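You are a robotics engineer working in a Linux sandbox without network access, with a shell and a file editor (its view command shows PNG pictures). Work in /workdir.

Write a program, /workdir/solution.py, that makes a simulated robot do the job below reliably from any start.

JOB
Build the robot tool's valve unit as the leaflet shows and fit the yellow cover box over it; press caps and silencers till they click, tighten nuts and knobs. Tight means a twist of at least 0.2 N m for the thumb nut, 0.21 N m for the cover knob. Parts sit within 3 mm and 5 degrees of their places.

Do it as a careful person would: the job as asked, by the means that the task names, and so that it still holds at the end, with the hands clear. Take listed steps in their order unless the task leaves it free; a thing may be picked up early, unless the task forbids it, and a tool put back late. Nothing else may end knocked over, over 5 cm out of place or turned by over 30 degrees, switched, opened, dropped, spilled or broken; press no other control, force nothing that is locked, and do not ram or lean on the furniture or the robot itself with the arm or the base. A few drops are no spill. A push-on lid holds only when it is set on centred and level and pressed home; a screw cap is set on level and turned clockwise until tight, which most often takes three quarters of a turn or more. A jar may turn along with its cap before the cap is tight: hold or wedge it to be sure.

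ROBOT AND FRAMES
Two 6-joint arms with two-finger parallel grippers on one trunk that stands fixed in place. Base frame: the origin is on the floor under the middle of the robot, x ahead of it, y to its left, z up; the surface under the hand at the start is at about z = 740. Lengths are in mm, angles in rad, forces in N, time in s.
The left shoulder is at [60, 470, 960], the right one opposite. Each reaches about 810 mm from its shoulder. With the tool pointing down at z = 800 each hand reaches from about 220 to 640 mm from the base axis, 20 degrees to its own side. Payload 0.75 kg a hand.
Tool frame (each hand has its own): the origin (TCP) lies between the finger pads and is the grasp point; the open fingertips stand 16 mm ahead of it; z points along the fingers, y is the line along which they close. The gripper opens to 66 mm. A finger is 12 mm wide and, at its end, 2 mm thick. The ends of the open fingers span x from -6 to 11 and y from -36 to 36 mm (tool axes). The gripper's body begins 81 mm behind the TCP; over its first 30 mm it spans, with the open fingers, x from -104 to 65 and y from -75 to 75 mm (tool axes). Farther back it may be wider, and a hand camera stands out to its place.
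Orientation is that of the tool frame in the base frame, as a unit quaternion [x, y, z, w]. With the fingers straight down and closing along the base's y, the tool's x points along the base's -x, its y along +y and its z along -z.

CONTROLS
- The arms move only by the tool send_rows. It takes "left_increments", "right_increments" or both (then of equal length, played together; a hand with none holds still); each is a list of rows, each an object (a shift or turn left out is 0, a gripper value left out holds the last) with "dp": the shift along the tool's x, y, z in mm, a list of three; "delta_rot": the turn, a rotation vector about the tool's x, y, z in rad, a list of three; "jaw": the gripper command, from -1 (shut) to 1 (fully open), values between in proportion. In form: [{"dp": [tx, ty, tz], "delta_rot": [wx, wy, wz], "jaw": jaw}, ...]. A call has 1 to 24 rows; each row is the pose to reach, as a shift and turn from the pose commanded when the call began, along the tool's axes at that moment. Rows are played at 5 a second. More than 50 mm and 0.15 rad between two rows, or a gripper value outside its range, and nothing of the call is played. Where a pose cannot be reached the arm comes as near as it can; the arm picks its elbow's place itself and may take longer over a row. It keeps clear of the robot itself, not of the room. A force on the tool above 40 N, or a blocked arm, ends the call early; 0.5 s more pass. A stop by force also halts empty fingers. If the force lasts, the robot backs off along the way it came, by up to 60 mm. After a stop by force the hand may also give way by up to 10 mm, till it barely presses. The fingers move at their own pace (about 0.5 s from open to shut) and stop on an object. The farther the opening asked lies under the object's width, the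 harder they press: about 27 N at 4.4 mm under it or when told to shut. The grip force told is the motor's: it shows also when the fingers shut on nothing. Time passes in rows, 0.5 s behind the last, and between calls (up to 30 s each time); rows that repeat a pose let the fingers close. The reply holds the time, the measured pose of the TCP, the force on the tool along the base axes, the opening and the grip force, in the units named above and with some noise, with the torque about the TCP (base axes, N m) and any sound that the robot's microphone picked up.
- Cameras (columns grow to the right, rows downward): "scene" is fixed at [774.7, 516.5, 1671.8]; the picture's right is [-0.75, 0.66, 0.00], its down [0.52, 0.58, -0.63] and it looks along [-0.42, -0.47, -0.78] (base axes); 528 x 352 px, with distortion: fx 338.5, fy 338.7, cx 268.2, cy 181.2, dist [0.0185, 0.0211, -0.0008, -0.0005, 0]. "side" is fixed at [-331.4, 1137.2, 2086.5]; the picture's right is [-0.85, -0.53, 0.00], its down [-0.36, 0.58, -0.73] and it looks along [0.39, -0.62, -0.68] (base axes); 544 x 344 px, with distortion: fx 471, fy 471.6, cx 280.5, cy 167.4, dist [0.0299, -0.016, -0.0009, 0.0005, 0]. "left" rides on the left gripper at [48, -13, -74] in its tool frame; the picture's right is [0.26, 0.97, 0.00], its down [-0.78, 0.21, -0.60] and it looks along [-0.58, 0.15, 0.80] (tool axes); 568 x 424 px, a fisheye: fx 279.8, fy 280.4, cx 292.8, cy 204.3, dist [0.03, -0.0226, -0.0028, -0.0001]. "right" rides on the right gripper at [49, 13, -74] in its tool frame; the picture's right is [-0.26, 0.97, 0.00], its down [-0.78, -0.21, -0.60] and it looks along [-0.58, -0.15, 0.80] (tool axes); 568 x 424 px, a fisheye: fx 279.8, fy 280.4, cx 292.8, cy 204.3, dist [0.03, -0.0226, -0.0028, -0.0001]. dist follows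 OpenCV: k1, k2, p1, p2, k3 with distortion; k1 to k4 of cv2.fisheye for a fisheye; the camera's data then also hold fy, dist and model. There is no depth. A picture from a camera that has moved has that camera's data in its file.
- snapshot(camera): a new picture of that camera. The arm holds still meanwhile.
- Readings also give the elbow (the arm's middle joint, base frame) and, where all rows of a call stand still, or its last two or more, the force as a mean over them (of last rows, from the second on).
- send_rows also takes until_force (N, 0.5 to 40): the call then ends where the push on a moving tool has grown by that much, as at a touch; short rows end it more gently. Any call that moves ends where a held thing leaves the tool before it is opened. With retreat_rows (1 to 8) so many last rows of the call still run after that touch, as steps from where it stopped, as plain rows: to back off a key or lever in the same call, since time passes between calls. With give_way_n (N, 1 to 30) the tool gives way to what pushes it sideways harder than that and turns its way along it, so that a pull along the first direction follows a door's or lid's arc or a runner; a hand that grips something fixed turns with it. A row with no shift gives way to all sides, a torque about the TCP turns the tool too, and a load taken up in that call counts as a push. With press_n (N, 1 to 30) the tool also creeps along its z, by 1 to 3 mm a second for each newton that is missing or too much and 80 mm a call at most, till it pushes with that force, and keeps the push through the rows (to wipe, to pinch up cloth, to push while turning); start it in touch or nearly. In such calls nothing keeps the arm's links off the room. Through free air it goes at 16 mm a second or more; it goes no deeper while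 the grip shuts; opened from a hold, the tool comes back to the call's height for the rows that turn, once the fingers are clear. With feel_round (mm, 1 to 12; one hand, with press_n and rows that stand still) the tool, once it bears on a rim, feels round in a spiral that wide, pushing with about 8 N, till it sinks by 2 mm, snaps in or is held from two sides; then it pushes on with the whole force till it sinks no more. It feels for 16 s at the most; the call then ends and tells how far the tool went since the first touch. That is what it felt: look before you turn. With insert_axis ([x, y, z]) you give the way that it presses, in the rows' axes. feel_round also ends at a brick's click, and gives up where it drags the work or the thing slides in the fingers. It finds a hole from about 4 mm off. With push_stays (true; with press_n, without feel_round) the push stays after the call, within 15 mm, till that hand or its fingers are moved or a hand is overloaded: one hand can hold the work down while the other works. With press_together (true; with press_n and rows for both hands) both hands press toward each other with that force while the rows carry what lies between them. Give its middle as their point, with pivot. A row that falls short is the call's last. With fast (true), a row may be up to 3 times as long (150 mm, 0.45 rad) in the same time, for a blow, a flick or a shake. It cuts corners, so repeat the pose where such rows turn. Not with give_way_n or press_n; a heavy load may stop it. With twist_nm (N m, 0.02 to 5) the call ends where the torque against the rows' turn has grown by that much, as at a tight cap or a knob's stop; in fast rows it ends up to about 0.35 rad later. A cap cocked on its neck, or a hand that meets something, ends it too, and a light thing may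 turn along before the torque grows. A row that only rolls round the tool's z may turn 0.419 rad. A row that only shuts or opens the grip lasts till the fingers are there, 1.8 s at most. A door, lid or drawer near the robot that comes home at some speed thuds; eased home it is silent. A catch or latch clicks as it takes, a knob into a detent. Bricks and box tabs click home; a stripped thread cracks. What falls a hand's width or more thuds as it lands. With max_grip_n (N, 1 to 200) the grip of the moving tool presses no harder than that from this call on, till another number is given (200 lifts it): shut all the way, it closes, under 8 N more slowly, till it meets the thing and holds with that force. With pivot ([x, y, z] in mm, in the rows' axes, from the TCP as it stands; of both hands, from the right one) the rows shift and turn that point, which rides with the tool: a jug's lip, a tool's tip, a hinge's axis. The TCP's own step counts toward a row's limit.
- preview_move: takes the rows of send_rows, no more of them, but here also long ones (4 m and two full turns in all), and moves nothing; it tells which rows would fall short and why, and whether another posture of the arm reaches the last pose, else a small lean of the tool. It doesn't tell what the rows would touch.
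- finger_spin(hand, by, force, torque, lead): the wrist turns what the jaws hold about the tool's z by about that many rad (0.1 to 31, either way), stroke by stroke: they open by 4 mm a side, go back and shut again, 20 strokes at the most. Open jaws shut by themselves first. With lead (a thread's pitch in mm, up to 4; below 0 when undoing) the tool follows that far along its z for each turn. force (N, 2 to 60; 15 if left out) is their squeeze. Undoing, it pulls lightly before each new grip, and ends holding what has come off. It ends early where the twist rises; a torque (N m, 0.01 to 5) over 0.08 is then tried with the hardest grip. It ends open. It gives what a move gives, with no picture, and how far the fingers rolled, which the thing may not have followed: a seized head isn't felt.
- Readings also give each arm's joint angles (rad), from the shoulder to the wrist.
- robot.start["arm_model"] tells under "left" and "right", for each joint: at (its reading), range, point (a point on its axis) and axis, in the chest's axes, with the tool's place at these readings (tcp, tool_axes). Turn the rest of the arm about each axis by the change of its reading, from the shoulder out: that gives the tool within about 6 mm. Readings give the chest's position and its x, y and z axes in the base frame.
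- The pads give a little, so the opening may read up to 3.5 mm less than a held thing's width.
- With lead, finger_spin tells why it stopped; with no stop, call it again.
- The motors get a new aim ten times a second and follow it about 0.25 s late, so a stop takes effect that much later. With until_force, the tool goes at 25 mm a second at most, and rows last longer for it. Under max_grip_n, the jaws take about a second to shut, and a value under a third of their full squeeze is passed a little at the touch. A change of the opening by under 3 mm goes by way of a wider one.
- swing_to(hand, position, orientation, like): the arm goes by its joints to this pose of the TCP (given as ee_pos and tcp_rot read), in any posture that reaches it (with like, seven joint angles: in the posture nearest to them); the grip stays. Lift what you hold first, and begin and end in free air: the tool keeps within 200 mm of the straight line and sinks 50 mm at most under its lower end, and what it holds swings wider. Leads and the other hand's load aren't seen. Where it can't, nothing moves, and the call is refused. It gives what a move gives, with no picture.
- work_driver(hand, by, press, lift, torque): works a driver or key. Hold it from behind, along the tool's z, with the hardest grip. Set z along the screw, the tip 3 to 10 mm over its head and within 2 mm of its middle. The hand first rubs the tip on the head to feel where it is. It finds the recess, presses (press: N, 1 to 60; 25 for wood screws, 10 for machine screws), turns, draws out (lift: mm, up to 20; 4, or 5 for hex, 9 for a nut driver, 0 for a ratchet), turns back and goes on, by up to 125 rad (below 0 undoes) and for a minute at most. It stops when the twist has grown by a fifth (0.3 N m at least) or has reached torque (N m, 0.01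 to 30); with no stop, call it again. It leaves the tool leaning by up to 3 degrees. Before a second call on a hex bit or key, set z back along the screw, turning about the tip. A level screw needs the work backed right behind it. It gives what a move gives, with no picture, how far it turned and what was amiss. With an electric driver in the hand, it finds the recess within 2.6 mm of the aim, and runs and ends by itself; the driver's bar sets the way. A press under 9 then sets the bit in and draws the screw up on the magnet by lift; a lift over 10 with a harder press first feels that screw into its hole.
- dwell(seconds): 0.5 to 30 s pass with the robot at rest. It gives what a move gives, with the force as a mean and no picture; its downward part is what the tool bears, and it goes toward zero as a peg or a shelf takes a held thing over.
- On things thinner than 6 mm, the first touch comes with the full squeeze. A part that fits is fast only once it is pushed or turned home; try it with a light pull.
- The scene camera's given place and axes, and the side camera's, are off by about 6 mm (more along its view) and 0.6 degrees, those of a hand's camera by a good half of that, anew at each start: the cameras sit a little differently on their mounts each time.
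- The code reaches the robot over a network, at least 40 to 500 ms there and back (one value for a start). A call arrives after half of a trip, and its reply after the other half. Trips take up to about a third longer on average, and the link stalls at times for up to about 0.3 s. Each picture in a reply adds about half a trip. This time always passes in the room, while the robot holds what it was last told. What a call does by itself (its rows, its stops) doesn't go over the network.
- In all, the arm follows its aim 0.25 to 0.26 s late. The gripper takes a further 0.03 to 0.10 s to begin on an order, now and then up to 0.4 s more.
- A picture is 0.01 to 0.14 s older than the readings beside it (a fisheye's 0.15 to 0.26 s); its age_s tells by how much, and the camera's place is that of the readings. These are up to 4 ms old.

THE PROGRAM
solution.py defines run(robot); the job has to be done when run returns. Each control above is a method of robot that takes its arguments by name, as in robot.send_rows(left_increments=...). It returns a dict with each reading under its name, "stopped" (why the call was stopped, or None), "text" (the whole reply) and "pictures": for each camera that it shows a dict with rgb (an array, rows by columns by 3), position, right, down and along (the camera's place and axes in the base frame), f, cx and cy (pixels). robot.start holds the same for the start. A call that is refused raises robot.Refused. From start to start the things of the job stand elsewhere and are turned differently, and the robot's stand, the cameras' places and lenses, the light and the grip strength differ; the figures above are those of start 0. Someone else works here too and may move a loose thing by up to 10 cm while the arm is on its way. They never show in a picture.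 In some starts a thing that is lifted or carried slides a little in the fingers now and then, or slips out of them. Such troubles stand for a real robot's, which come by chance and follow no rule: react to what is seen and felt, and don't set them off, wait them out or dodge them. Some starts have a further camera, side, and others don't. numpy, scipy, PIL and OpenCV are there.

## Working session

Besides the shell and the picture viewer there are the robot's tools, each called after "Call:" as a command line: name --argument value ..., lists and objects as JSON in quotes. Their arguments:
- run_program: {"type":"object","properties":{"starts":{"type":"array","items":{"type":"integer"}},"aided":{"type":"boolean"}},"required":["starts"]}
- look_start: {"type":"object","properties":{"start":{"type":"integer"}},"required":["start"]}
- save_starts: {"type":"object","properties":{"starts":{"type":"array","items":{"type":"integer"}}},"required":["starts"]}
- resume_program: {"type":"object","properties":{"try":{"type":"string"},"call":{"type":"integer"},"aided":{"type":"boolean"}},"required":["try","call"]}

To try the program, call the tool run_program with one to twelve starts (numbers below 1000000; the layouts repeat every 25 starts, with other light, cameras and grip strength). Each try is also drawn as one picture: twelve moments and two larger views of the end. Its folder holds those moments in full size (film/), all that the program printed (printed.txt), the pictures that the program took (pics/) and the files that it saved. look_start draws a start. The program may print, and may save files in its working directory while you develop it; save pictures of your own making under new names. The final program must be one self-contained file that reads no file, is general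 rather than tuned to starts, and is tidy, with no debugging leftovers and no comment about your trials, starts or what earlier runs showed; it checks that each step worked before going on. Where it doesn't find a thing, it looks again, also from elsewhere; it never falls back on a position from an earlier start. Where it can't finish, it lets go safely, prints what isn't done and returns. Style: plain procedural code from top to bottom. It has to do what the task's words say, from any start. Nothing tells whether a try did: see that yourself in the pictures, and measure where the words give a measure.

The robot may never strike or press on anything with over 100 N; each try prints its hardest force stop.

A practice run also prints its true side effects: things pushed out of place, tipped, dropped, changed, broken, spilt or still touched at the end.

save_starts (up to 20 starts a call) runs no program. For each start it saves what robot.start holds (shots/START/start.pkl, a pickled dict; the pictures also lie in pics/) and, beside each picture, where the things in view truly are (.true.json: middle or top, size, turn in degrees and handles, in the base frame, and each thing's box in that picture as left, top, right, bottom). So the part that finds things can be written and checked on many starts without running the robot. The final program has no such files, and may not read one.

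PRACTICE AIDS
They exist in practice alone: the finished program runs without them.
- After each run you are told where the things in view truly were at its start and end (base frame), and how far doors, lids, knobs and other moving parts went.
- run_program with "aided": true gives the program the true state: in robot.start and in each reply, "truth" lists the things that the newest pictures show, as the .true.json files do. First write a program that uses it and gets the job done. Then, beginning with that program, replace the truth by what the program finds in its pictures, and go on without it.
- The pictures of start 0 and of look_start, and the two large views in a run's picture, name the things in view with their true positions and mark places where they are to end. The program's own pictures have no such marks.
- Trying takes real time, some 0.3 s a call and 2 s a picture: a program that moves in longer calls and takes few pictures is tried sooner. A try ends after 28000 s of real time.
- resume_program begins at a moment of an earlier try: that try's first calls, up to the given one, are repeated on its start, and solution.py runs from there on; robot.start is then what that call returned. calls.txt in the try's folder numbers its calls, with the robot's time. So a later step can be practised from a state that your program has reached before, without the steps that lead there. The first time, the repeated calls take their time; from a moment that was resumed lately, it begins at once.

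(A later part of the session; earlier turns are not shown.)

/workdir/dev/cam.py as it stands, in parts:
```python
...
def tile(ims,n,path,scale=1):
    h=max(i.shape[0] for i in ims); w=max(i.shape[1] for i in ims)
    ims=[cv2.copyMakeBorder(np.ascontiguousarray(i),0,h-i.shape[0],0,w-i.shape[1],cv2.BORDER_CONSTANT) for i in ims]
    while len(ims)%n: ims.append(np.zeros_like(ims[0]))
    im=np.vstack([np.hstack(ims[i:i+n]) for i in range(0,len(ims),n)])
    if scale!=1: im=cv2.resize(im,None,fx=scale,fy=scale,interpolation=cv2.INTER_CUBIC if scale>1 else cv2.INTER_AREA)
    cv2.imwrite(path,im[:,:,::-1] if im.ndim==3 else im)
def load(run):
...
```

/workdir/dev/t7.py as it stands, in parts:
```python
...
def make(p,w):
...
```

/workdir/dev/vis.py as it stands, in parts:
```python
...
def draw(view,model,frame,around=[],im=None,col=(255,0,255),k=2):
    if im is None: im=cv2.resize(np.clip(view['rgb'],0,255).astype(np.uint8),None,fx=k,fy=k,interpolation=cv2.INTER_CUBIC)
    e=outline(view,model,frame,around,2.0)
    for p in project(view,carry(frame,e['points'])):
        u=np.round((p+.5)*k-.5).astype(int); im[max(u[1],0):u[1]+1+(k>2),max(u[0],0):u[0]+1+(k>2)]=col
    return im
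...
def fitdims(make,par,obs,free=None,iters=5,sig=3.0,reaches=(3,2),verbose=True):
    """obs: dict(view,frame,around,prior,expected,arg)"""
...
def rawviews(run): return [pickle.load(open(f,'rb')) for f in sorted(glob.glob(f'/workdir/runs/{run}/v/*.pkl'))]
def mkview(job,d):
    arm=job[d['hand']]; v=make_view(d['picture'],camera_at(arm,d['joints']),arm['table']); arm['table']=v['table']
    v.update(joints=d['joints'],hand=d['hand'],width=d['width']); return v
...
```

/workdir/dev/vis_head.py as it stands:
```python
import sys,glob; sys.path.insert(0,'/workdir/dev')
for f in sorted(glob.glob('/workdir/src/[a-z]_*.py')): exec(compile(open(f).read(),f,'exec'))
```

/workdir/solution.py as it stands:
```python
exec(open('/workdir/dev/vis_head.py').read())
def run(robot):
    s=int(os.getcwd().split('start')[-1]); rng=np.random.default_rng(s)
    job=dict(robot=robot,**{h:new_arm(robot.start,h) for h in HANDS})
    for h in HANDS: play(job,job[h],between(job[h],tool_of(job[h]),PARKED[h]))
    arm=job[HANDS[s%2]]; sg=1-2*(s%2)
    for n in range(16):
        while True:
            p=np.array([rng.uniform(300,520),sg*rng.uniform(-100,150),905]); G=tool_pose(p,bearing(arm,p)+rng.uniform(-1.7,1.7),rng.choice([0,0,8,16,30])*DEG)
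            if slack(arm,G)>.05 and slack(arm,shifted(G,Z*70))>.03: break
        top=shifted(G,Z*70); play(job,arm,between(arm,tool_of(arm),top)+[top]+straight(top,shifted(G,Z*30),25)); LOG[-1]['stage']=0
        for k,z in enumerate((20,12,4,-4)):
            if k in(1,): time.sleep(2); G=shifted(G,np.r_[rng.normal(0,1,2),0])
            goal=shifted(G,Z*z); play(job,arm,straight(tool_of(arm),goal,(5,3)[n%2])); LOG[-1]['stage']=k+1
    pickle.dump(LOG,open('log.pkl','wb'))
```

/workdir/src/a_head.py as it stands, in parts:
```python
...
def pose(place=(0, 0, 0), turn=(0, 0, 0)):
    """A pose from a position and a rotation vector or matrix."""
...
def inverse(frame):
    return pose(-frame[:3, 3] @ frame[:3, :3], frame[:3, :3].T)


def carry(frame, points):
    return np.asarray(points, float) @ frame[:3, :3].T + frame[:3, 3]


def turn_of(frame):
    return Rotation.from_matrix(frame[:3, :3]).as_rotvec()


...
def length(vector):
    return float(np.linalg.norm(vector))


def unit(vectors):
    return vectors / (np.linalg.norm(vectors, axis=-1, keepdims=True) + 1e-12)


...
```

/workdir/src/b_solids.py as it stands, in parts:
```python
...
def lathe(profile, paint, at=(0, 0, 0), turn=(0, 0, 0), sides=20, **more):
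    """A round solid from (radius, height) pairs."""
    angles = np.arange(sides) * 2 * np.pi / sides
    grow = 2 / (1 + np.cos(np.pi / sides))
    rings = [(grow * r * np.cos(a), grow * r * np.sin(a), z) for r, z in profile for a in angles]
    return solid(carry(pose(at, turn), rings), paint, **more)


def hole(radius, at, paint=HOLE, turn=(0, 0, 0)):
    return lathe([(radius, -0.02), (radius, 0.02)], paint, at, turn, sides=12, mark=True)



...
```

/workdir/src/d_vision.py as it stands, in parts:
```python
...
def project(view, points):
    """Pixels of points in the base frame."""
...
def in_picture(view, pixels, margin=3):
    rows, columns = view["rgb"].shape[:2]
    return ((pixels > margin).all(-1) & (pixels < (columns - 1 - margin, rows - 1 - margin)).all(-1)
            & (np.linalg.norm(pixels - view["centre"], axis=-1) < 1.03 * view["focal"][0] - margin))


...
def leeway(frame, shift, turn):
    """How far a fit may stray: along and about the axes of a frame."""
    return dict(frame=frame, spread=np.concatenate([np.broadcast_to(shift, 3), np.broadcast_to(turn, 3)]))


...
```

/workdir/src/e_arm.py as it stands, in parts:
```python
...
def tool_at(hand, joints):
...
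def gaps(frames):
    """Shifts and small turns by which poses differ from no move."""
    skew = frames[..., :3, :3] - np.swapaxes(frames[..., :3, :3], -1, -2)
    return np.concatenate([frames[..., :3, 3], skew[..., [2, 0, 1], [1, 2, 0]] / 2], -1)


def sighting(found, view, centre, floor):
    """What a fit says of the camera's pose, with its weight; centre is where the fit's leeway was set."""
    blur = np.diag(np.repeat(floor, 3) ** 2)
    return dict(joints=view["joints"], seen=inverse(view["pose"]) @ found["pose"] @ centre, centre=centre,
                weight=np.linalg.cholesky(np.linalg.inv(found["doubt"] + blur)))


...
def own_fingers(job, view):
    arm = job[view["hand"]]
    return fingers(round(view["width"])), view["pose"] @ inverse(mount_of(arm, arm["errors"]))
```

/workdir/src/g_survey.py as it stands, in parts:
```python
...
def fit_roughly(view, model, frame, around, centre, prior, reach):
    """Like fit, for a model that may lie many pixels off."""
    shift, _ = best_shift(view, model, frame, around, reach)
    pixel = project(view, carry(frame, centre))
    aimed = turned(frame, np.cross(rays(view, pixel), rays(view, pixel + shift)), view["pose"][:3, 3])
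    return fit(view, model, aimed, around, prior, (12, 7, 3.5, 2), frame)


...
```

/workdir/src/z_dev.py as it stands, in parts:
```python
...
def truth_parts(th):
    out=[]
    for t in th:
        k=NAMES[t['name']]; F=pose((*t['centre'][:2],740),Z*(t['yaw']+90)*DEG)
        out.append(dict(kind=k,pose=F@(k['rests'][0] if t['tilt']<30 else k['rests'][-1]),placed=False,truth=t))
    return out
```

```bash
cd /workdir && cat > dev/t33.py <<'E'
exec(open('/workdir/dev/vis.py').read())
KINDS={k['name']:k for k in STEPS}
def restore(d):
    job=d['job']
    for p in job['parts']: p['kind']=KINDS[p['kind']] if isinstance(p['kind'],str) else p['kind']
    for h in HANDS:
        p=job[h]['held']
        if p and isinstance(p['kind'],str): p['kind']=KINDS[p['kind']]
    job['others']=[]
    v=mkview(job,d); return job,v
def valve(p,a=None):
    return [box((-p['L'],p['L']),(-p['W'],p['W']),(p['z0'],p['z1']),METAL),
      box((-p['L']-.1,p['px']),(-p['W']-.1,p['W']+.1),(p['p0'],p['p1']),BLACK),
      lathe([(p['sr'],p['z1']),(p['sr'],p['z2']-p['c']),(p['sr']-p['c'],p['z2'])],METAL,(p['sx'],0,0),sides=16),
      hole(3.9,(-p['L']-.3,0,22),BLUE,Y*np.pi/2)]
def block(p,a=None): return [box((-p['L'],p['L']),(-p['W'],p['W']),(p['z0'],p['z1']),GREEN)]
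if __name__=='__main__':
  for name,make,par,fix in(('valve',valve,dict(L=27,W=11,z0=8.3,z1=35.7,px=-21.3,p0=12.6,p1=32,sr=4.2,sx=14.2,z2=68,c=1.),['z1']),('blanking block',block,dict(L=27,W=11,z0=8.3,z1=35.7),['z1'])):
    obs=[]; m=make(par)
    for s in(0,5,20):
        R=rawviews(f'009_start{s}')
        for n,d in enumerate(R):
            if 'parts' not in d['job'] or n<12: continue
            job,v=restore(d); arm=job[d['hand']]; fing=own_fingers(job,v)
            for p in job['parts']:
                if p['kind']['name']!=name or arm['held'] or p['placed'] or p['truth']['tilt']>10: continue
                F=p['pose']; u=project(v,carry(F,(0,0,30)))
                if length(F[:3,3]-v['pose'][:3,3])>260 or not in_picture(v,u,40): continue
                pr=leeway(F,(5,5,.7),np.array([.3,.3,3])*DEG); r=fit_roughly(v,m,F,[fing],(0,0,25),pr,18)
                if r['share']>.45: obs.append(dict(view=v,frame=r['pose'],expected=F,prior=pr,around=[fing],t=(s,n,'table')))
            p=arm['held']
            if p and p['kind']['name']==name:
                F=fing[1]@p['in_hand']; 
                if n+0 and R[n-1]['job'][d['hand']]['held'] is None: first=p['in_hand']
                pr=leeway(fing[1]@pose(PAD),(4,1,1),np.array([1.5,5,1.5])*DEG); r=fit_roughly(v,m,F,[fing],(0,0,25),pr,15)
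                if r['share']>.45: obs.append(dict(view=v,frame=r['pose'],expected=fing[1]@first,prior=pr,around=[fing],t=(s,n,'hand')))
    print(name,len(obs))
    par=fitdims(make,par,obs,free=[k for k in par if k not in fix],iters=6,verbose=True); m=make(par); ims=[]
    for o in obs:
        a=o['prior']['frame']; print(o['t'],'%.2f'%o['r']['share'],gaps(inverse(a)@o['frame']@inverse(o['expected'])@a)/[1,1,1,DEG,DEG,DEG])
    for o in obs[::max(1,len(obs)//12)][:12]:
        r=90;k=2; u=(project(o['view'],carry(o['frame'],(0,0,35)))*k).astype(int)+600
        ims.append(cv2.copyMakeBorder(draw(o['view'],m,o['frame'],o['around'],k=k),600,600,600,600,0)[u[1]-r*k:u[1]+r*k,u[0]-r*k:u[0]+r*k])
    tile(ims,4,'tmp/a.png' if name=='valve' else 'tmp/b.png')
E
python dev/t33.py
```

```text
valve 39
0 36 rms 0.26 share 0.51 step 0.33
1 39 rms 0.26 share 0.55 step 0.32
2 38 rms 0.25 share 0.57 step 0.16
3 39 rms 0.24 share 0.59 step 0.13
4 39 rms 0.24 share 0.61 step 0.14
5 39 rms 0.24 share 0.63 step 0.18
{'L': 26.39, 'W': 10.6, 'z0': 9.11, 'z1': 35.7, 'px': -20.78, 'p0': 12.72, 'p1': 31.79, 'sr': 4.24, 'sx': 13.3, 'z2': 67.59, 'c': 1.58}
sd {'L': 0.05, 'W': 0.04, 'z0': 0.17, 'px': 0.08, 'p0': 0.2, 'p1': 0.13, 'sr': 0.02, 'sx': 0.06, 'z2': 0.29, 'c': 0.31}
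(0, 12, 'table') 0.86 [ 0.32  0.77  0.2  -0.04 -0.06  0.98]
(0, 16, 'table') 0.94 [-3.99  0.2  -0.17 -0.01 -0.05  0.45]
(0, 18, 'hand') 0.52 [-0.96  0.29  0.01  0.12 -2.49  0.3 ]
(0, 23, 'table') 0.89 [ 0.44  3.51 -0.23  0.06 -0.03  0.55]
(0, 24, 'hand') 0.81 [ 1.6   0.36  0.22 -0.32  0.94  0.43]
(0, 25, 'hand') 0.69 [ 1.76  0.4   0.08 -0.32  1.23  0.22]
(0, 28, 'table') 0.65 [ 1.58  0.16 -0.06  0.03  0.01  0.53]
(0, 29, 'hand') 0.74 [-0.53 -0.07  0.19  0.05  0.15  0.09]
(0, 30, 'hand') 0.53 [-0.49 -0.02 -0.18  0.02  0.32  0.08]
(0, 31, 'table') 0.73 [ 0.43  0.77 -0.19 -0.   -0.03  0.72]
(0, 32, 'table') 0.88 [-1.05  2.36 -0.25 -0.04 -0.05 -0.23]
(0, 33, 'hand') 0.67 [ 1.63 -0.23  0.43 -0.41 -0.9   0.48]
(0, 34, 'hand') 0.55 [ 2.02 -0.28  0.24 -0.29  0.98 -0.03]
(0, 35, 'hand') 0.55 [ 1.89 -0.16  0.24 -0.32  2.5  -0.22]
(0, 36, 'hand') 0.50 [ 1.88 -0.18  0.1  -0.18  2.89  0.18]
(5, 17, 'table') 0.64 [-3.43  0.27 -0.17  0.01 -0.    0.57]
(5, 18, 'hand') 0.93 [ 1.04  0.14 -0.08  0.32  0.86  0.51]
(5, 19, 'hand') 0.46 [ 0.47  0.56 -0.18 -0.2   0.01  0.22]
(5, 22, 'table') 0.74 [-4.37 -2.91 -0.16  0.02 -0.09  1.11]
(5, 23, 'hand') 0.63 [ 2.03  0.21  0.19  0.26 -0.72 -0.23]
(5, 24, 'hand') 0.37 [ 2.04  0.34  0.17  0.02 -0.04 -0.04]
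(5, 25, 'hand') 0.35 [ 1.97  0.36  0.24  0.01 -0.16 -0.01]
(5, 27, 'table') 0.65 [ 2.41  2.59 -0.11 -0.02  0.04  0.84]
(5, 28, 'hand') 0.56 [ 1.06 -0.07  0.34 -0.05  0.11  0.24]
(5, 29, 'hand') 0.42 [ 1.28 -0.97  0.71  0.07  1.73  0.11]
(5, 30, 'hand') 0.44 [ 1.38 -0.98  0.68  0.13  1.95  0.21]
(5, 31, 'hand') 0.43 [ 1.13 -0.16  0.86 -0.24  5.16  0.14]
(20, 12, 'table') 0.82 [ 0.93  1.18  0.09  0.03 -0.03  0.29]
(20, 17, 'table') 0.64 [-0.21  1.89 -0.15 -0.01  0.05  0.65]
(20, 19, 'hand') 0.43 [-0.08 -0.05  0.39  0.17  0.2  -0.05]
(20, 20, 'hand') 0.40 [-0.05 -0.12  0.28  0.21  0.39 -0.17]
(20, 22, 'table') 0.87 [ 2.14  0.9  -0.08  0.01 -0.01  0.01]
(20, 23, 'hand') 0.85 [ 0.23  0.72 -0.2   0.11  1.39 -0.38]
(20, 24, 'hand') 0.52 [-0.47  0.35  0.06  0.36  0.77  0.26]
(20, 25, 'hand') 0.46 [-0.75  0.15  0.02  0.13 -0.65  0.03]
(20, 27, 'table') 0.68 [ 3.96  3.15 -0.11 -0.03  0.03 -0.42]
(20, 28, 'hand') 0.68 [-1.23 -0.02 -0.16 -0.67  0.24  0.17]
(20, 29, 'hand') 0.49 [-1.25  0.15  0.09 -0.86  0.62  0.45]
(20, 30, 'hand') 0.42 [-2.89  0.24  0.06 -0.95 -0.21  0.4 ]
blanking block 9
0 9 rms 0.21 share 0.51 step 0.31
1 9 rms 0.21 share 0.55 step 0.22
2 9 rms 0.21 share 0.59 step 0.16
3 9 rms 0.23 share 0.67 step 0.13
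4 9 rms 0.21 share 0.71 step 0.14
5 9 rms 0.21 share 0.79 step 0.11
{'L': 26.05, 'W': 10.39, 'z0': 9.04, 'z1': 35.7}
sd {'L': 0.12, 'W': 0.06, 'z0': 0.28}
(0, 39, 'hand') 0.90 [-1.16  0.51  0.65  0.48  1.19 -0.45]
(0, 41, 'hand') 0.64 [-0.45  0.52  0.07  0.08  3.96 -0.3 ]
(0, 42, 'hand') 0.53 [ 0.44  0.36 -0.41  0.23  1.91 -0.36]
(5, 16, 'table') 1.00 [-0.81  4.65  0.22  0.02 -0.02  0.15]
(5, 33, 'table') 0.83 [-0.39  6.   -0.38 -0.1   0.01 -0.2 ]
(5, 34, 'hand') 0.95 [-0.46 -0.13  1.03  0.21 -1.43  0.19]
(5, 35, 'hand') 0.62 [-0.56 -0.28  0.27 -0.04  1.69  0.31]
(20, 32, 'table') 0.77 [ 1.36 -6.45 -0.24  0.03  0.    0.41]
(20, 33, 'hand') 0.84 [ 0.12 -0.05  0.48  0.08 -1.15  0.05]
```

View /workdir/tmp/a.png

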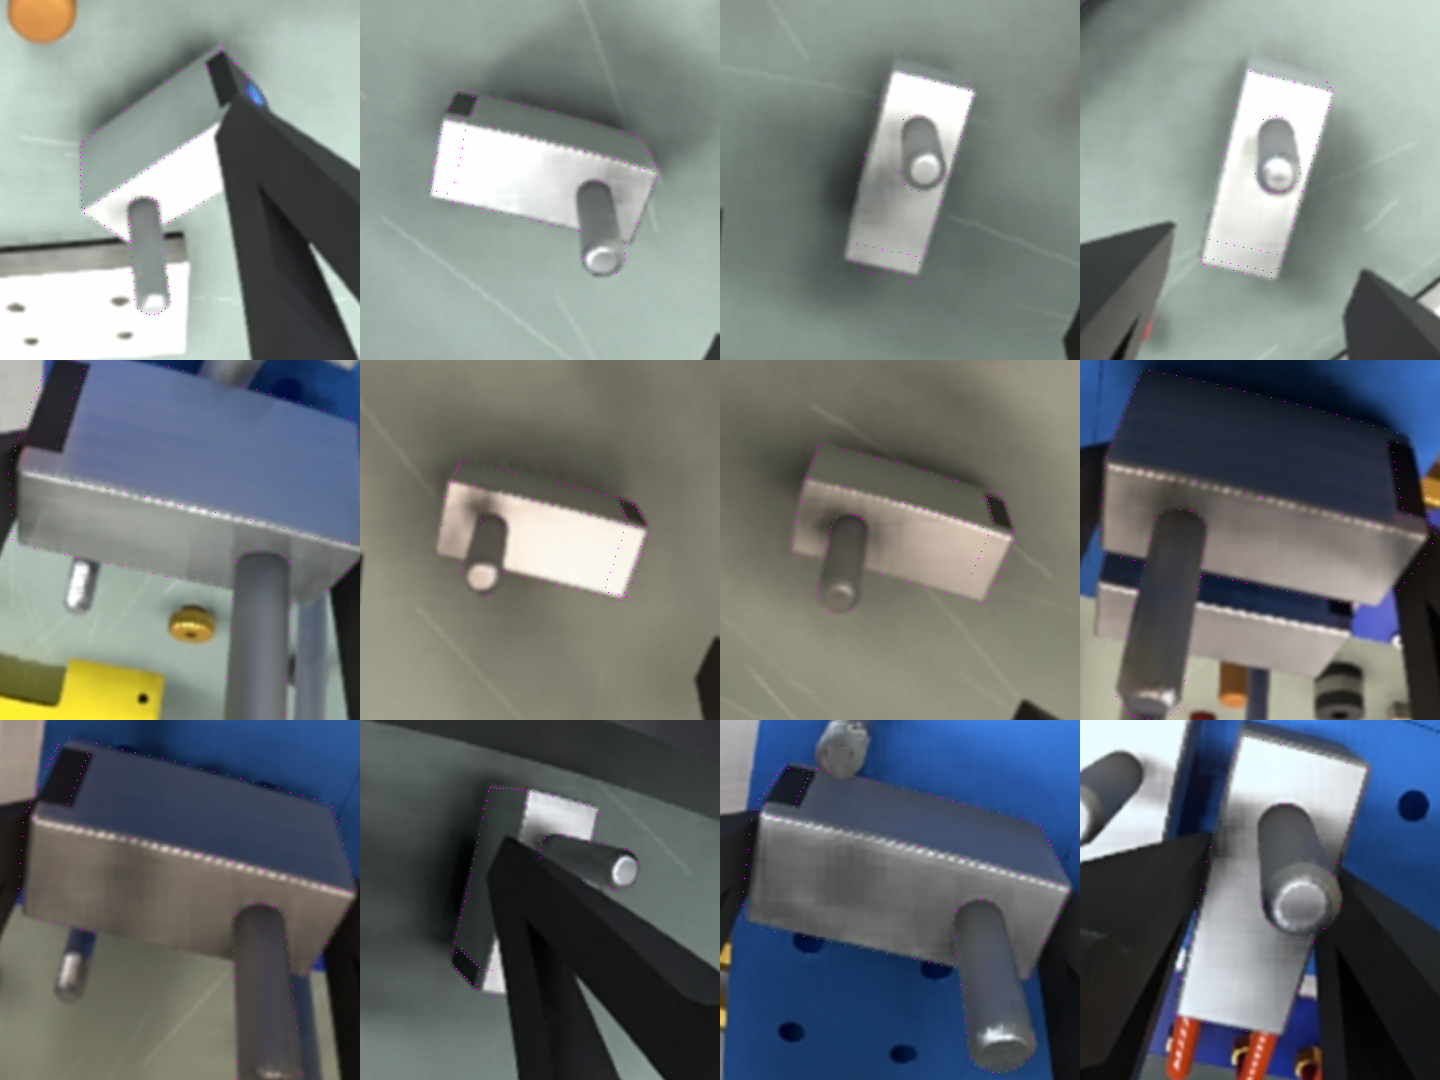

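```bash
cd /workdir && cat > dev/t34.py <<'E'
exec(open('/workdir/dev/t33.py').read().split("if __name__")[0])
for s,FF in((0,(383,-50)),(5,(433,50)),(20,(383,0))):
    R=rawviews(f'009_start{s}'); print('start',s)
    for n,d in enumerate(R):
        if 'parts' not in d['job'] or n<12: continue
        job,v=restore(d); arm=job[d['hand']]; fing=own_fingers(job,v)
        if n==12: print('fixture',job['fixture'][:2,3]-FF,turn_of(job['fixture'])/DEG,[job[h]['errors']/U for h in HANDS])
        for p in job['parts']:
            if arm['held'] or p['placed'] or p['truth']['tilt']>10 or p['kind'] in(COVER,KNOB): continue
            F=p['pose']; u=project(v,carry(F,(0,0,10)))
            if length(F[:3,3]-v['pose'][:3,3])>260 or not in_picture(v,u,40): continue
            pr=leeway(F,(5,5,.7),np.array([.3,.3,3])*DEG); r=fit_roughly(v,p['kind']['model'],F,[fing],(0,0,10),pr,18)
            if r['share']>.6: print(n,d['hand'][0],p['kind']['name'],p['truth']['centre'][:2],'cam',v['pose'][:3,3].round(),'%.2f'%r['share'],r['pose'][:2,3]-p['truth']['centre'][:2])
E
python dev/t34.py
```

```text
start 0
fixture [0.64 0.21] [0.   0.   0.11] [array([ 0.01,  0.88, -0.92,  0.19,  0.37, -1.32, -0.72, -3.06,  4.85,  0.07,  0.06,  0.04]), array([ 0.65,  0.83, -0.6 , -1.68, -0.07,  0.45, -0.17, -2.24,  0.6 , -0.15, -0.14,  0.12])]
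12 l valve [367.0, 374.0] cam [257. 360. 874.] 0.75 [1.92 0.63]
12 l coil [342.0, 482.0] cam [257. 360. 874.] 0.99 [1.22 0.1 ]
12 l silencer [312.0, 346.0] cam [257. 360. 874.] 0.97 [1.48 0.61]
16 l valve [545.0, -11.0] cam [393.  25. 896.] 0.89 [-2.67  2.12]
23 l valve [367.0, 374.0] cam [405. 418. 903.] 0.73 [2.05 2.19]
27 l cap [217.0, -56.0] cam [363.  49. 914.] 0.90 [2.74 1.5 ]
31 l valve [613.0, 276.0] cam [326. 234. 909.] 0.61 [-253.95  -76.71]
32 l valve [613.0, 276.0] cam [304. 155. 887.] 0.66 [-253.98  -78.68]
44 l coil [223.0, 234.0] cam [280. 246. 882.] 1.00 [ 2.07 -0.27]
44 l clamp bar [283.0, 192.0] cam [280. 246. 882.] 0.86 [1.3  2.91]
44 l cap [366.0, 122.0] cam [280. 246. 882.] 0.95 [1.26 2.34]
44 l thumb nut [264.0, 43.0] cam [280. 246. 882.] 0.81 [2.03 3.44]
start 5
fixture [-1.72  1.65] [0.   0.   0.22] [array([-0.48,  0.76, -0.76,  2.32,  1.43,  1.92,  0.86, -0.35, -0.26, -0.12,  0.3 ,  0.22]), array([ 1.31,  0.55,  0.15, -3.09, -1.92, -4.55,  1.66,  1.9 ,  0.69, -0.26,  0.21, -0.26])]
12 l coil [405.0, 397.0] cam [294. 324. 884.] 1.00 [-2.89  1.99]
12 l coil [331.0, 387.0] cam [294. 324. 884.] 1.00 [-2.65  1.41]
12 l cap [402.0, 323.0] cam [294. 324. 884.] 0.82 [-1.85  2.01]
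12 l silencer [341.0, 313.0] cam [294. 324. 884.] 0.82 [-2.03  1.78]
16 l blanking block [588.0, 167.0] cam [441. 107. 907.] 0.83 [-2.38  3.45]
27 l valve [625.0, 371.0] cam [573. 342. 907.] 0.65 [-2.57  1.12]
39 l coil [345.0, 238.0] cam [262. 379. 884.] 1.00 [-0.44  2.84]
39 l coil [331.0, 387.0] cam [262. 379. 884.] 0.99 [-2.45  1.56]
39 l clamp bar [277.0, 318.0] cam [262. 379. 884.] 0.94 [-0.89  2.97]
39 l cap [402.0, 323.0] cam [262. 379. 884.] 0.89 [-1.42  2.07]
start 20
fixture [1.96 1.13] [0.   0.   0.03] [array([ 1.96,  0.34, -0.18, -3.99,  0.78,  0.62,  0.86,  1.61, -3.02, -0.04,  0.28, -0.14]), array([-1.3 ,  0.2 , -0.12,  2.85,  0.51, -1.01, -0.38, -0.46, -0.61,  0.04, -0.08,  0.14])]
12 l valve [211.0, 417.0] cam [194. 344. 902.] 0.62 [-0.22 -0.74]
12 l clamp bar [240.0, 260.0] cam [194. 344. 902.] 0.82 [-1.51 -1.05]
12 l cap [310.0, 314.0] cam [194. 344. 902.] 0.88 [-2.19 -0.75]
12 l cap [344.0, 262.0] cam [194. 344. 902.] 0.88 [-3.15  0.  ]
12 l cap [315.0, 381.0] cam [194. 344. 902.] 0.90 [-2.05 -1.5 ]
12 l silencer [197.0, 353.0] cam [194. 344. 902.] 0.91 [-0.8  -0.59]
17 l valve [329.0, 185.0] cam [332. 236. 922.] 0.62 [-0.51  1.6 ]
22 l valve [211.0, 417.0] cam [177. 403. 925.] 0.62 [-1.62 -1.28]
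22 l clamp bar [240.0, 260.0] cam [177. 403. 925.] 0.78 [-3.86  0.7 ]
22 l cap [315.0, 381.0] cam [177. 403. 925.] 0.92 [-3.92 -0.1 ]
27 l coil [484.0, 511.0] cam [332. 443. 913.] 0.98 [-5.48  1.42]
27 l valve [386.0, 470.0] cam [332. 443. 913.] 0.66 [-3.05  0.96]
32 l coil [547.0, 106.0] cam [562. 277. 892.] 0.95 [0.6  9.08]
37 l clamp bar [240.0, 260.0] cam [227. 323. 887.] 0.93 [-0.36  2.11]
37 l cap [310.0, 314.0] cam [227. 323. 887.] 0.91 [-1.38 -1.52]
37 l cap [344.0, 262.0] cam [227. 323. 887.] 0.94 [-2.07 -0.47]
```

```bash
cd /workdir && cat dev/t19.py | head -30; cat runs/008_start0/solution.py | head -40; ls runs/008_start0 runs/008_start0/v | head -50 | tr '\n' ' '
```

```text
exec(open('/workdir/dev/vis.py').read())
S=(0,4,9,10,12,15,18,23); VIEWS=[]
for s in S:
    job=pickle.load(open(f'tmp/job{s}.pkl','rb')); R=rawviews(f'008_start{s}'); tr=pickle.load(open(f'runs/008_start{s}/truth.pkl','rb'))
    for d in R:
        v=mkview(job,d); v.update(truth=tr,s=s,fing=own_fingers(job,v),F=job['fixture']); v['rgb']=v['rgb'].astype(np.float32); VIEWS.append(v)
def near(name,maxd,standing=True):
    out=[]
    for v in VIEWS:
        for t in v['truth']:
            if t['name']!=name or (t['tilt']<3)!=standing: continue
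            c=np.array(t['centre']); px=project(v,c)
            if length(c-v['pose'][:3,3])<maxd and in_picture(v,px,25) and np.isinf(trace(v,[v['fing']],px+np.array([(0,0),(18,18),(-18,18)]))[0]).all(): out.append((v,t))
    return out
def crop(v,c,r=45,size=300):
    return cv2.resize(cv2.getRectSubPix(np.clip(v['rgb'],0,255).astype(np.uint8),(2*r,2*r),tuple(project(v,c))),(size,size),interpolation=cv2.INTER_CUBIC)
if __name__=='__main__':
    ims=[]
    for name in('air valve','exhaust silencer','coil cap','thumb nut','cover knob','blanking block'):
        o=near(name,270); print(name,len(o))
        o.sort(key=lambda a:-abs(unit(np.array(a[1]['centre'])-a[0]['pose'][:3,3])[2])*-1)
        ims+=[crop(v,np.array(t['centre']),45 if name in('air valve','blanking block') else 28) for v,t in o[:4]]
    for name in('air valve','exhaust silencer'):
        o=near(name,350,False); o.sort(key=lambda a:length(np.array(a[1]['centre'])-a[0]['pose'][:3,3])); ims+=[crop(v,np.array(t['centre'])) for v,t in o[:3]]
    tile(ims,6,'tmp/a.png')
exec(open('/workdir/dev/vis_head.py').read())
def hop(job,arm,goal,level=985):
    T=tool_of(arm); goal=within_reach(arm,goal); path=[]; a=T; b=goal
    if length(T[:2,3]-goal[:2,3])>1 and min(T[2,3],goal[2,3])<level-30:
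        if T[2,3]<level-30: a=within_reach(arm,shifted(T,Z*(level-30-T[2,3]))); path+=between(arm,T,a)+[a]
        if goal[2,3]<level-30: b=within_reach(arm,shifted(goal,Z*(level-30-goal[2,3])))
    path+=between(arm,a,b)
    if b is not goal: path+=[b]+between(arm,b,goal)
    play(job,arm,path+[goal])
def run(robot):
    s=int(os.getcwd().split('start')[-1]); rng=np.random.default_rng(s)
    job=dict(robot=robot,**{h:new_arm(robot.start,h) for h in HANDS})
    g=guess_fixture(robot.start['pictures']['scene']); job['fixture_guess']=np.array([g[0],g[1],0]); job['fixture']=pose((g[0],g[1],TABLE_Z))
    truth=robot.start['truth']; pickle.dump(truth,open('truth.pkl','wb'))
    park={h:tool_pose((290,sg*500,1010)) for h,sg in zip(HANDS,(1,-1))}
    hop(job,job['right'],park['right'])
    for h,sg in zip(HANDS,(1,-1)):
        arm=job[h]
        for k,(yaw,tilt,dist,sl) in enumerate(((20,0,330,.3),(90,-8,270,.25),(130,22,300,.2),(20,32,300,.2),(-60,15,280,.3),(0,-12,380,.3))):
            C=carry(job['fixture'],(0,0,40))
            hop(job,arm,aimed_at(arm,C,dist,bearing(arm,C)+sg*yaw*DEG,tilt*DEG,sl)); v=look(job,arm)
            if k<2: sight_fingers(job,v)
            sight_fixture(job,v)
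        say(arm['errors']/np.r_[[DEG]*6,1,1,1,[DEG]*3],job['fixture'][:3,3],job['misfit'].std())
        pts=[(540,150),(540,430),(390,500),(390,260),(235,130),(235,400)] if h=='left' else [(540,-130),(520,-380),(235,-380),(235,-130)]
        for x,y in pts:
            hop(job,arm,tool_pose((x,y,1010),0,5*DEG if x>500 else 0)); v=look(job,arm)
        sight_fingers(job,v); calibrate(job)
        mine=[t for t in truth if (t['centre'][1]>0)==(h=='left') and length((np.array(t['centre'])-SHOULDER[h])[:2])<620]
        seen=set()
        for i in rng.permutation(len(mine)):
            t=mine[i]
            if t['name'] in seen or len(seen)>=3 or 'cover' in t['name'] and 'knob' not in t['name']: continue
            seen.add(t['name']); C=np.array(t['centre'])
            for tilt,dist,sl in((0,185,.35),(38,235,.3)):
                for n in range(40):
                    G=aimed_at(arm,C,dist,bearing(arm,C)+rng.uniform(-1.6,1.6),tilt*DEG,sl)
                    body=carry(G,[(x,y,z) for x in(-104,0,65) for y in(-75,0,75) for z in(-74,-150)])
                    F=job['fixture'][:3,3]; allp=np.vstack([body,G[:3,3]])
                    near=lambda c,r,z:((np.linalg.norm(allp[:,:2]-c[:2],axis=1)<r)&(allp[:,2]<z)).any()
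runs/008_start0: calls.txt film film.png job.pkl pics printed.txt solution.py trace.txt truth.pkl v  runs/008_start0/v: 000.pkl 001.pkl 002.pkl 003.pkl 004.pkl 005.pkl 006.pkl 007.pkl 008.pkl 009.pkl 010.pkl 011.pkl 012.pkl 013.pkl 014.pkl 015.pkl 016.pkl 017.pkl 018.pkl 019.pkl 020.pkl 021.pkl 022.pkl 023.pkl 024.pkl 025.pkl 026.pkl 027.pkl 028.pkl 029.pkl 030.pkl 031.pkl 032.pkl 
```

```bash
cd /workdir && cat > dev/t35.py <<'E'
exec(open('/workdir/dev/t33.py').read().split("if __name__")[0])
OBS={}
def gather(name,job,R,parts_of):
    out=[]; fs={h:[] for h in HANDS}
    for n,d in enumerate(R):
        v=mkview(job,d); fing=own_fingers(job,v); h=d['hand']
        held=d['job'][h].get('held'); around=[fing]
        if held: around.append((KINDS[held['kind']]['model'],fing[1]@held['in_hand']))
        f=fit_roughly(v,FIXTURE,job['fixture'],around,(0,0,30),leeway(job['fixture']@FIXTURE_CENTRE,25,4*DEG),15)
        o=dict(hand=h,joints=d['joints'],n=n,fix=None,pts=[],held=bool(held),cmd=d['job'][h].get('command'),sag=d['job'][h].get('sag'))
        if f['share']>.55 and f['count']>200: o['fix']=sighting(f,v,FIXTURE_CENTRE,(.25,.05*DEG))
        for p in parts_of(d):
            if p['kind'] in(COVER,KNOB,BAR) or p['truth']['tilt']>3: continue
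            F=p['pose']; c=p['kind']['middle']; u=project(v,carry(F,c))
            if length(F[:3,3]-v['pose'][:3,3])>450 or not in_picture(v,u,30): continue
            r=fit_roughly(v,p['kind']['model'],F,[fing,(FIXTURE,job['fixture'])],c,leeway(F,(8,8,.7),np.array([.3,.3,3])*DEG),12)
            if r['share']>.7 and r['count']>12: o['pts'].append((carry(F,c),unit(carry(inverse(v['pose']),carry(r['pose'],c)))))
        out.append(o)
    OBS[name]=dict(obs=out,job={h:{k:job[h][k] for k in('errors','mount','finger_sights')} for h in HANDS},fixture=job['fixture'])
    print(name,sum(o['fix'] is not None for o in out),sum(len(o['pts']) for o in out),flush=True)
for s in (0,4,9,10,12,15,18,23):
    job=pickle.load(open(f'tmp/job{s}.pkl','rb')); P=truth_parts(pickle.load(open(f'runs/008_start{s}/truth.pkl','rb')))
    gather(f'8_{s}',job,rawviews(f'008_start{s}'),lambda d:P)
for s in (0,5,20):
    R=rawviews(f'009_start{s}'); job=R[-1]['job']; P=truth_parts([p['truth'] for p in job['parts']])
    gather(f'9_{s}',job,R,lambda d:[a for a,b in zip(P,d['job']['parts']) if length(a['pose'][:3,3]-b['pose'][:3,3])<9 and 'in_hand' not in b])
pickle.dump(OBS,open('tmp/obs.pkl','wb'))
E
time python dev/t35.py
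```

```text
8_0 20 70
8_4 20 71
8_9 19 80
8_10 20 69
8_12 18 62
8_15 23 83
8_18 18 38
8_23 21 84
9_0 30 86
9_5 28 88
9_20 33 71
real	1m7.579s
user	1m6.578s
sys	0m0.460s
```

```bash
cd /workdir && cat > dev/t36.py <<'E'
exec(open('/workdir/dev/vis.py').read())
from scipy.optimize import least_squares
OBS=pickle.load(open('tmp/obs.pkl','rb'))
def grav(hand,q):
    # torque shapes per joint from point masses
    e=np.eye(6)*1e-4; Q=np.concatenate([q[:,None],q[:,None]+e],1); T=tool_at(hand,Q)
    zc=lambda p:(T[...,2,:3]@np.array(p)+T[...,2,3]); d=lambda z:(z[:,1:]-z[:,:1])/1e-4/1000
    return d(zc((0,0,-200))),d(zc((0,0,-120)))-d(zc((0,0,-200))),d(zc((100,0,-120)))-d(zc((0,0,-120)))
def terms(name,hand,q,o):
    n=len(q); out=[]
    def one(j,v): a=np.zeros((n,6)); a[:,j]=v; out.append(a)
    w,hz,hx=grav(hand,q)
    if name=='flex12': one(1,w[:,1]*2); one(2,w[:,2]*3)
    if name=='flex34': one(3,hz[:,3]*12); one(4,hz[:,4]*12)
    if name=='flexx': one(3,hx[:,3]*10); one(4,hx[:,4]*10); one(5,hx[:,5]*10)
    if name=='sign34': one(3,np.tanh(hz[:,3]*200)); one(4,np.tanh(hz[:,4]*200))
    if name=='gain': [one(j,q[:,j]-(0,0,1.3,0,1.3,0)[j]) for j in range(6)]
    if name.startswith('g') and name[1:].isdigit(): j=int(name[1:]); one(j,q[:,j]-(0,0,1.3,0,1.3,0)[j])
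    if name.startswith('s') and name[1:].isdigit(): j=int(name[1:]); one(j,np.sin(q[:,j])); one(j,np.cos(q[:,j]))
    if name=='last':
        d=np.sign(np.diff(q,axis=0,prepend=q[:1])); [one(j,d[:,j]) for j in range(6)]
    return out
def study(run,hand,extra,geo=()):
    D=OBS[run]; O=[o for o in D['obs'] if o['hand']==hand]; A=D['job'][hand]; q=np.array([o['joints'] for o in O])
    B=np.array([t for e in extra for t in terms(e,hand,q,O)]).reshape(-1,len(q),6)
    fi=[i for i,o in enumerate(O) if o['fix']]; seen=np.array([O[i]['fix']['seen'] for i in fi]); W=np.array([O[i]['fix']['weight'] for i in fi])
    pi=np.array([i for i,o in enumerate(O) for p in o['pts']],int); P=np.array([p[0] for o in O for p in o['pts']]).reshape(-1,3); Dr=np.array([p[1] for o in O for p in o['pts']]).reshape(-1,3)
    F0=np.round((D['fixture'][:2,3]-(33,0))/50)*50+(33,0)
    sp=np.r_[CALIBRATION_SPREAD,1,1,.05*DEG,[1*DEG]*len(B),[3,3,3,.5*DEG,.5*DEG] if 'base' in geo else [],[.5*DEG]*6 if 'axes' in geo else []]
    def res(x,parts=False):
        x=x*sp; J=q+x[:6]+np.tensordot(x[15:15+len(B)],B,1) if len(B) else q+x[:6]
        M=A['mount']@pose(x[6:9],x[9:12]); T=tool_at(hand,J); k=15+len(B)
        if 'base' in geo: T=pose(SHOULDER[hand]+x[k:k+3],(*x[k+3:k+5],0))@pose(-SHOULDER[hand])@T; k+=5
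        C=T@M
        fx=pose((*(F0+x[12:14]),740),Z*x[14])@FIXTURE_CENTRE
        off=gaps(inverse(fx)@C[fi]@seen); a=np.einsum('ni,nij->nj',off,W)
        w=np.einsum('nij,nj->ni',C[pi,:3,:3],Dr); v=P-C[pi,:3,3]; b=v-w*(v*w).sum(1)[:,None]
        f=[gaps(inverse(s['centre'])@M@s['seen'])@s['weight'] for s in A['finger_sights']]
        if parts: return off,b,a
        return np.r_[a.ravel()*.6,b.ravel()/1.0,np.ravel(f),x/sp]
    r=least_squares(res,np.zeros(len(sp)),loss='soft_l1',f_scale=2)
    off,b,a=res(r.x,True)
    return r.cost,np.sqrt((off**2).mean(0))/[1,1,1,DEG,DEG,DEG],np.sqrt((b**2).sum(1).mean()),r.x*sp,len(sp)
if __name__=='__main__':
  runs=[(r,'left') for r in OBS]+[(r,'right') for r in OBS if r[0]=='8']
  for extra,geo in[((),()),(('flex12',),()),(('flex34',),()),(('flexx',),()),(('sign34',),()),(('gain',),()),(('last',),()),((),('base',))]+[((f's{j}',),()) for j in range(6)]:
    out=[study(r,h,extra,geo) for r,h in runs]; x=np.array([o[3][15:] for o in out])/DEG
    print(extra,geo,'cost %.1f'%np.mean([o[0] for o in out]),np.mean([o[1] for o in out],0),'pts %.2f'%np.mean([o[2] for o in out]),'mean',x.mean(0),'sd',x.std(0),flush=True)
E
time python dev/t36.py
```

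```text
() () cost 102.8 [0.9  1.24 1.85 0.3  0.36 0.13] pts 1.64 mean [] sd []
('flex12',) () cost 97.8 [0.91 1.23 1.76 0.29 0.35 0.13] pts 1.53 mean [ 0.02 -0.2 ] sd [0.35 0.59]
('flex34',) () cost 99.6 [0.89 1.2  1.86 0.3  0.36 0.13] pts 1.54 mean [-0.06 -0.06] sd [0.26 0.26]
('flexx',) () cost 100.8 [0.9  1.22 1.84 0.3  0.35 0.13] pts 1.62 mean [-0.01 -0.03 -0.23] sd [0.1  0.1  0.71]
('sign34',) () cost 99.3 [0.85 1.18 1.83 0.29 0.35 0.13] pts 1.52 mean [-0.01 -0.02] sd [0.06 0.1 ]
('gain',) () cost 82.4 [0.85 0.95 1.65 0.28 0.34 0.15] pts 1.31 mean [-0.05 -0.17 -0.13 -0.04 -0.05  0.01] sd [0.33 0.31 0.26 0.14 0.15 0.09]
('last',) () cost 92.5 [0.9  1.14 1.8  0.29 0.35 0.15] pts 1.42 mean [ 0.   -0.03 -0.04 -0.02 -0.02  0.01] sd [0.05 0.07 0.11 0.03 0.1  0.08]
() ('base',) cost 61.1 [0.81 0.96 1.57 0.25 0.25 0.13] pts 1.01 mean [-91.44 -68.77 -90.81   0.1   -0.13] sd [272.17 122.35  58.35   0.16   0.31]
('s0',) () cost 94.8 [0.9  1.07 1.85 0.3  0.37 0.14] pts 1.49 mean [-0.03  0.02] sd [0.35 0.41]
('s1',) () cost 97.4 [0.91 1.24 1.74 0.3  0.35 0.13] pts 1.56 mean [-0.05 -0.07] sd [0.33 0.54]
('s2',) () cost 95.7 [0.89 1.19 1.8  0.29 0.35 0.14] pts 1.48 mean [-0.06 -0.01] sd [0.19 0.19]
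('s3',) () cost 100.5 [0.89 1.2  1.86 0.29 0.36 0.14] pts 1.60 mean [-0.07  0.16] sd [0.19 0.55]
('s4',) () cost 98.7 [0.85 1.16 1.81 0.29 0.35 0.13] pts 1.54 mean [0.15 0.04] sd [0.99 0.25]
('s5',) () cost 100.7 [0.9  1.24 1.84 0.29 0.35 0.14] pts 1.61 mean [ 0.03 -0.01] sd [0.09 0.09]
real	0m44.164s
user	0m43.655s
sys	0m0.319s
```

```bash
cd /workdir && cat > dev/t37.py <<'E'
exec(open('/workdir/dev/t36.py').read().split("if __name__")[0])
runs=[(r,h) for r in OBS for h in HANDS if h=='left' or r[0]=='8']
for r,h in runs:
    o=study(r,h,(),('base',)); x=o[3]
    print(r,h[0],'%.0f'%o[0],o[1],'%.2f'%o[2],'J',x[:6]/DEG,'fix',x[12:14],'base',x[15:18],x[18:20]/DEG)
for extra,geo in[(('flex12',),('base',)),(('flex34',),('base',)),(('sign34',),('base',)),(('gain',),('base',)),(('last',),('base',))]:
    out=[study(r,h,extra,geo) for r,h in runs]; x=np.array([o[3][15:-5] for o in out])/DEG
    print(extra,geo,'cost %.1f'%np.mean([o[0] for o in out]),np.mean([o[1] for o in out],0),'pts %.2f'%np.mean([o[2] for o in out]),'mean',x.mean(0),'sd',x.std(0),flush=True)
for s in range(0,25,3):
    d=pickle.load(open(f'/workdir/shots/{s}/start.pkl','rb')); print(s,d['chest position'],d['chest axes'],d['arm_model']['left'].keys() if s==0 else '')
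E
time python dev/t37.py
```

```text
8_0 l 39 [0.65 0.53 1.05 0.36 0.2  0.12] 0.80 J [-0.02  0.16 -0.33  0.21  0.46 -1.25] fix [-0.08  0.13] base [-0.06 -1.8  -1.98] [ 0.14 -0.05]
8_0 r 29 [0.63 0.73 1.17 0.15 0.25 0.06] 1.15 J [ 0.53  0.23 -0.25 -1.57 -0.01  0.74] fix [-0.1  -0.17] base [-1.    0.97 -2.88] [-0.21 -0.15]
8_4 l 31 [1.03 0.75 1.27 0.41 0.25 0.17] 0.65 J [-0.48  0.12 -0.2   1.71 -0.64  4.84] fix [0.04 0.16] base [-3.13 -2.75 -0.81] [ 0.33 -0.04]
8_4 r 46 [0.59 0.99 1.26 0.16 0.33 0.08] 1.01 J [ 0.22  0.12 -0.36 -1.05 -2.58 -0.3 ] fix [0.16 0.44] base [-9.91  1.66 -3.64] [0.2  0.13]
8_9 l 48 [0.51 0.93 1.19 0.21 0.18 0.11] 0.90 J [-0.39  1.2  -0.68  1.27 -1.12  0.48] fix [0.   0.15] base [-6.84 -2.24 -1.08] [ 0.04 -0.72]
8_9 r 30 [0.65 0.77 1.26 0.12 0.29 0.13] 0.88 J [ 1.55  0.33 -0.29 -4.29 -0.33  4.75] fix [0.16 0.08] base [-1.39  2.37 -2.73] [-0.11 -0.06]
8_10 l 57 [1.12 0.72 0.93 0.28 0.19 0.17] 0.98 J [-0.45  0.41  0.01  1.54 -0.2  -2.36] fix [0.02 0.31] base [ 0.85 -0.92 -0.55] [ 0.12 -0.22]
8_10 r 29 [0.69 0.47 1.19 0.19 0.2  0.1 ] 1.21 J [ 0.08  0.71 -0.11 -0.18  1.2  -0.55] fix [-0.02 -0.05] base [ 4.61 -0.53 -2.6 ] [-0.04 -0.73]
8_12 l 63 [0.6  1.54 1.6  0.33 0.22 0.07] 1.14 J [-0.31  0.25 -0.5   0.93  2.19 -0.05] fix [-0.67  0.32] base [ 5.18 -1.4  -1.22] [0.2  0.13]
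8_12 r 41 [0.87 0.87 2.69 0.26 0.12 0.21] 1.34 J [-1.18  0.51 -0.32  3.78  0.97  1.45] fix [-0.81  0.1 ] base [ 2.46 -4.92 -0.86] [ 0.01 -0.19]
8_15 l 93 [0.76 1.29 2.16 0.19 0.2  0.12] 1.34 J [-0.82  0.75 -0.2   2.87  1.03 -0.22] fix [-0.    0.11] base [ 2.2  -1.17 -0.08] [ 0.18 -0.45]
8_15 r 37 [0.69 0.49 1.02 0.2  0.27 0.13] 1.02 J [-0.13  0.53 -0.15  0.57 -1.43 -4.57] fix [-0.03 -0.11] base [-3.76 -0.29 -1.72] [ 0.18 -0.19]
8_18 l 34 [0.56 0.73 0.84 0.29 0.22 0.11] 0.68 J [-0.28 -0.04 -0.31  1.13 -1.58 -2.8 ] fix [-0.01  0.2 ] base [-7.36 -2.91 -2.2 ] [0.28 0.13]
8_18 r 167 [3.15 3.73 7.37 0.73 0.58 0.23] 0.61 J [-0.75  0.66 -1.07  2.8  -3.06  2.6 ] fix [0.12 0.79] base [-13.4   -4.61  -1.19] [-0.03 -0.06]
8_23 l 40 [0.46 0.81 1.28 0.36 0.2  0.09] 0.73 J [ 0.04 -0.07 -0.12  0.04  0.29  0.21] fix [-0.3   0.14] base [ 1.04 -0.91 -0.22] [0.04 0.2 ]
8_23 r 28 [0.52 0.36 0.79 0.11 0.26 0.09] 1.02 J [-1.43  0.45  0.11  4.74 -1.23  0.26] fix [-0.21  0.56] base [-2.43 -4.14  0.11] [ 0.25 -0.18]
9_0 l 92 [0.56 0.68 0.86 0.17 0.26 0.15] 1.12 J [-0.05  0.17 -0.65  0.27  0.55 -1.2 ] fix [-0.53 -0.02] base [-0.44 -1.36 -2.46] [0.19 0.21]
9_5 l 125 [0.53 0.74 1.08 0.12 0.24 0.14] 1.19 J [-0.64  0.15 -0.89  2.44  1.66  2.09] fix [-0.62  0.05] base [ 1.68 -0.94 -2.22] [0.29 0.35]
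9_20 l 134 [0.75 1.19 0.88 0.16 0.26 0.17] 1.40 J [ 1.37  0.72 -0.21 -4.18  0.72  0.18] fix [-0.31  0.11] base [ 1.37  3.11 -1.78] [-0.21 -0.64]
('flex12',) ('base',) cost 59.7 [0.8  0.93 1.55 0.25 0.25 0.13] pts 0.99 mean [-0.09 -0.07] sd [0.23 0.35]
('flex34',) ('base',) cost 60.6 [0.8  0.96 1.58 0.25 0.25 0.13] pts 1.01 mean [-0.04 -0.01] sd [0.1 0.1]
('sign34',) ('base',) cost 60.2 [0.77 0.93 1.56 0.25 0.24 0.13] pts 1.02 mean [-0.01 -0.01] sd [0.02 0.06]
('gain',) ('base',) cost 56.8 [0.75 0.86 1.46 0.25 0.23 0.13] pts 1.00 mean [-0.1  -0.1  -0.08 -0.02 -0.04 -0.01] sd [0.14 0.19 0.13 0.12 0.09 0.04]
('last',) ('base',) cost 58.2 [0.76 0.93 1.54 0.25 0.24 0.12] pts 1.00 mean [-0.   -0.01 -0.03 -0.01 -0.02 -0.01] sd [0.02 0.03 0.04 0.02 0.07 0.03]
0 [-0.1, 0.0, 959.9] [[1.0, 0.0, 0.0], [0.0, 1.0, 0.0], [0.0, 0.0, 1.0]] dict_keys(['at', 'range', 'point', 'axis', 'slides', 'tcp', 'tool_axes'])
3 [-0.1, -0.0, 959.9] [[1.0, -0.0004, 0.0], [0.0004, 1.0, 0.0], [0.0, 0.0, 1.0]] 
6 [0.1, -0.0, 960.1] [[1.0, 0.0, 0.0], [0.0, 1.0, 0.0], [0.0, 0.0, 1.0]] 
9 [0.1, 0.1, 960.0] [[1.0, -0.0004, 0.0], [0.0004, 1.0, 0.0], [0.0, 0.0, 1.0]] 
12 [0.1, 0.0, 960.1] [[1.0, 0.0, 0.0], [0.0, 1.0, 0.0], [0.0, 0.0, 1.0]] 
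15 [0.2, -0.0, 960.1] [[1.0, -0.0004, 0.0], [0.0004, 1.0, 0.0], [0.0, 0.0, 1.0]] 
18 [0.1, 0.1, 959.9] [[1.0, -0.0004, 0.0], [0.0004, 1.0, 0.0], [0.0, 0.0, 1.0]] 
21 [0.0, -0.2, 960.0] [[1.0, -0.0004, 0.0], [0.0004, 1.0, 0.0], [0.0, 0.0, 1.0]] 
24 [0.1, 0.1, 959.8] [[1.0, -0.0004, 0.0], [0.0004, 1.0, 0.0], [0.0, 0.0, 1.0]] 
real	0m26.688s
user	0m27.646s
sys	0m0.462s
```

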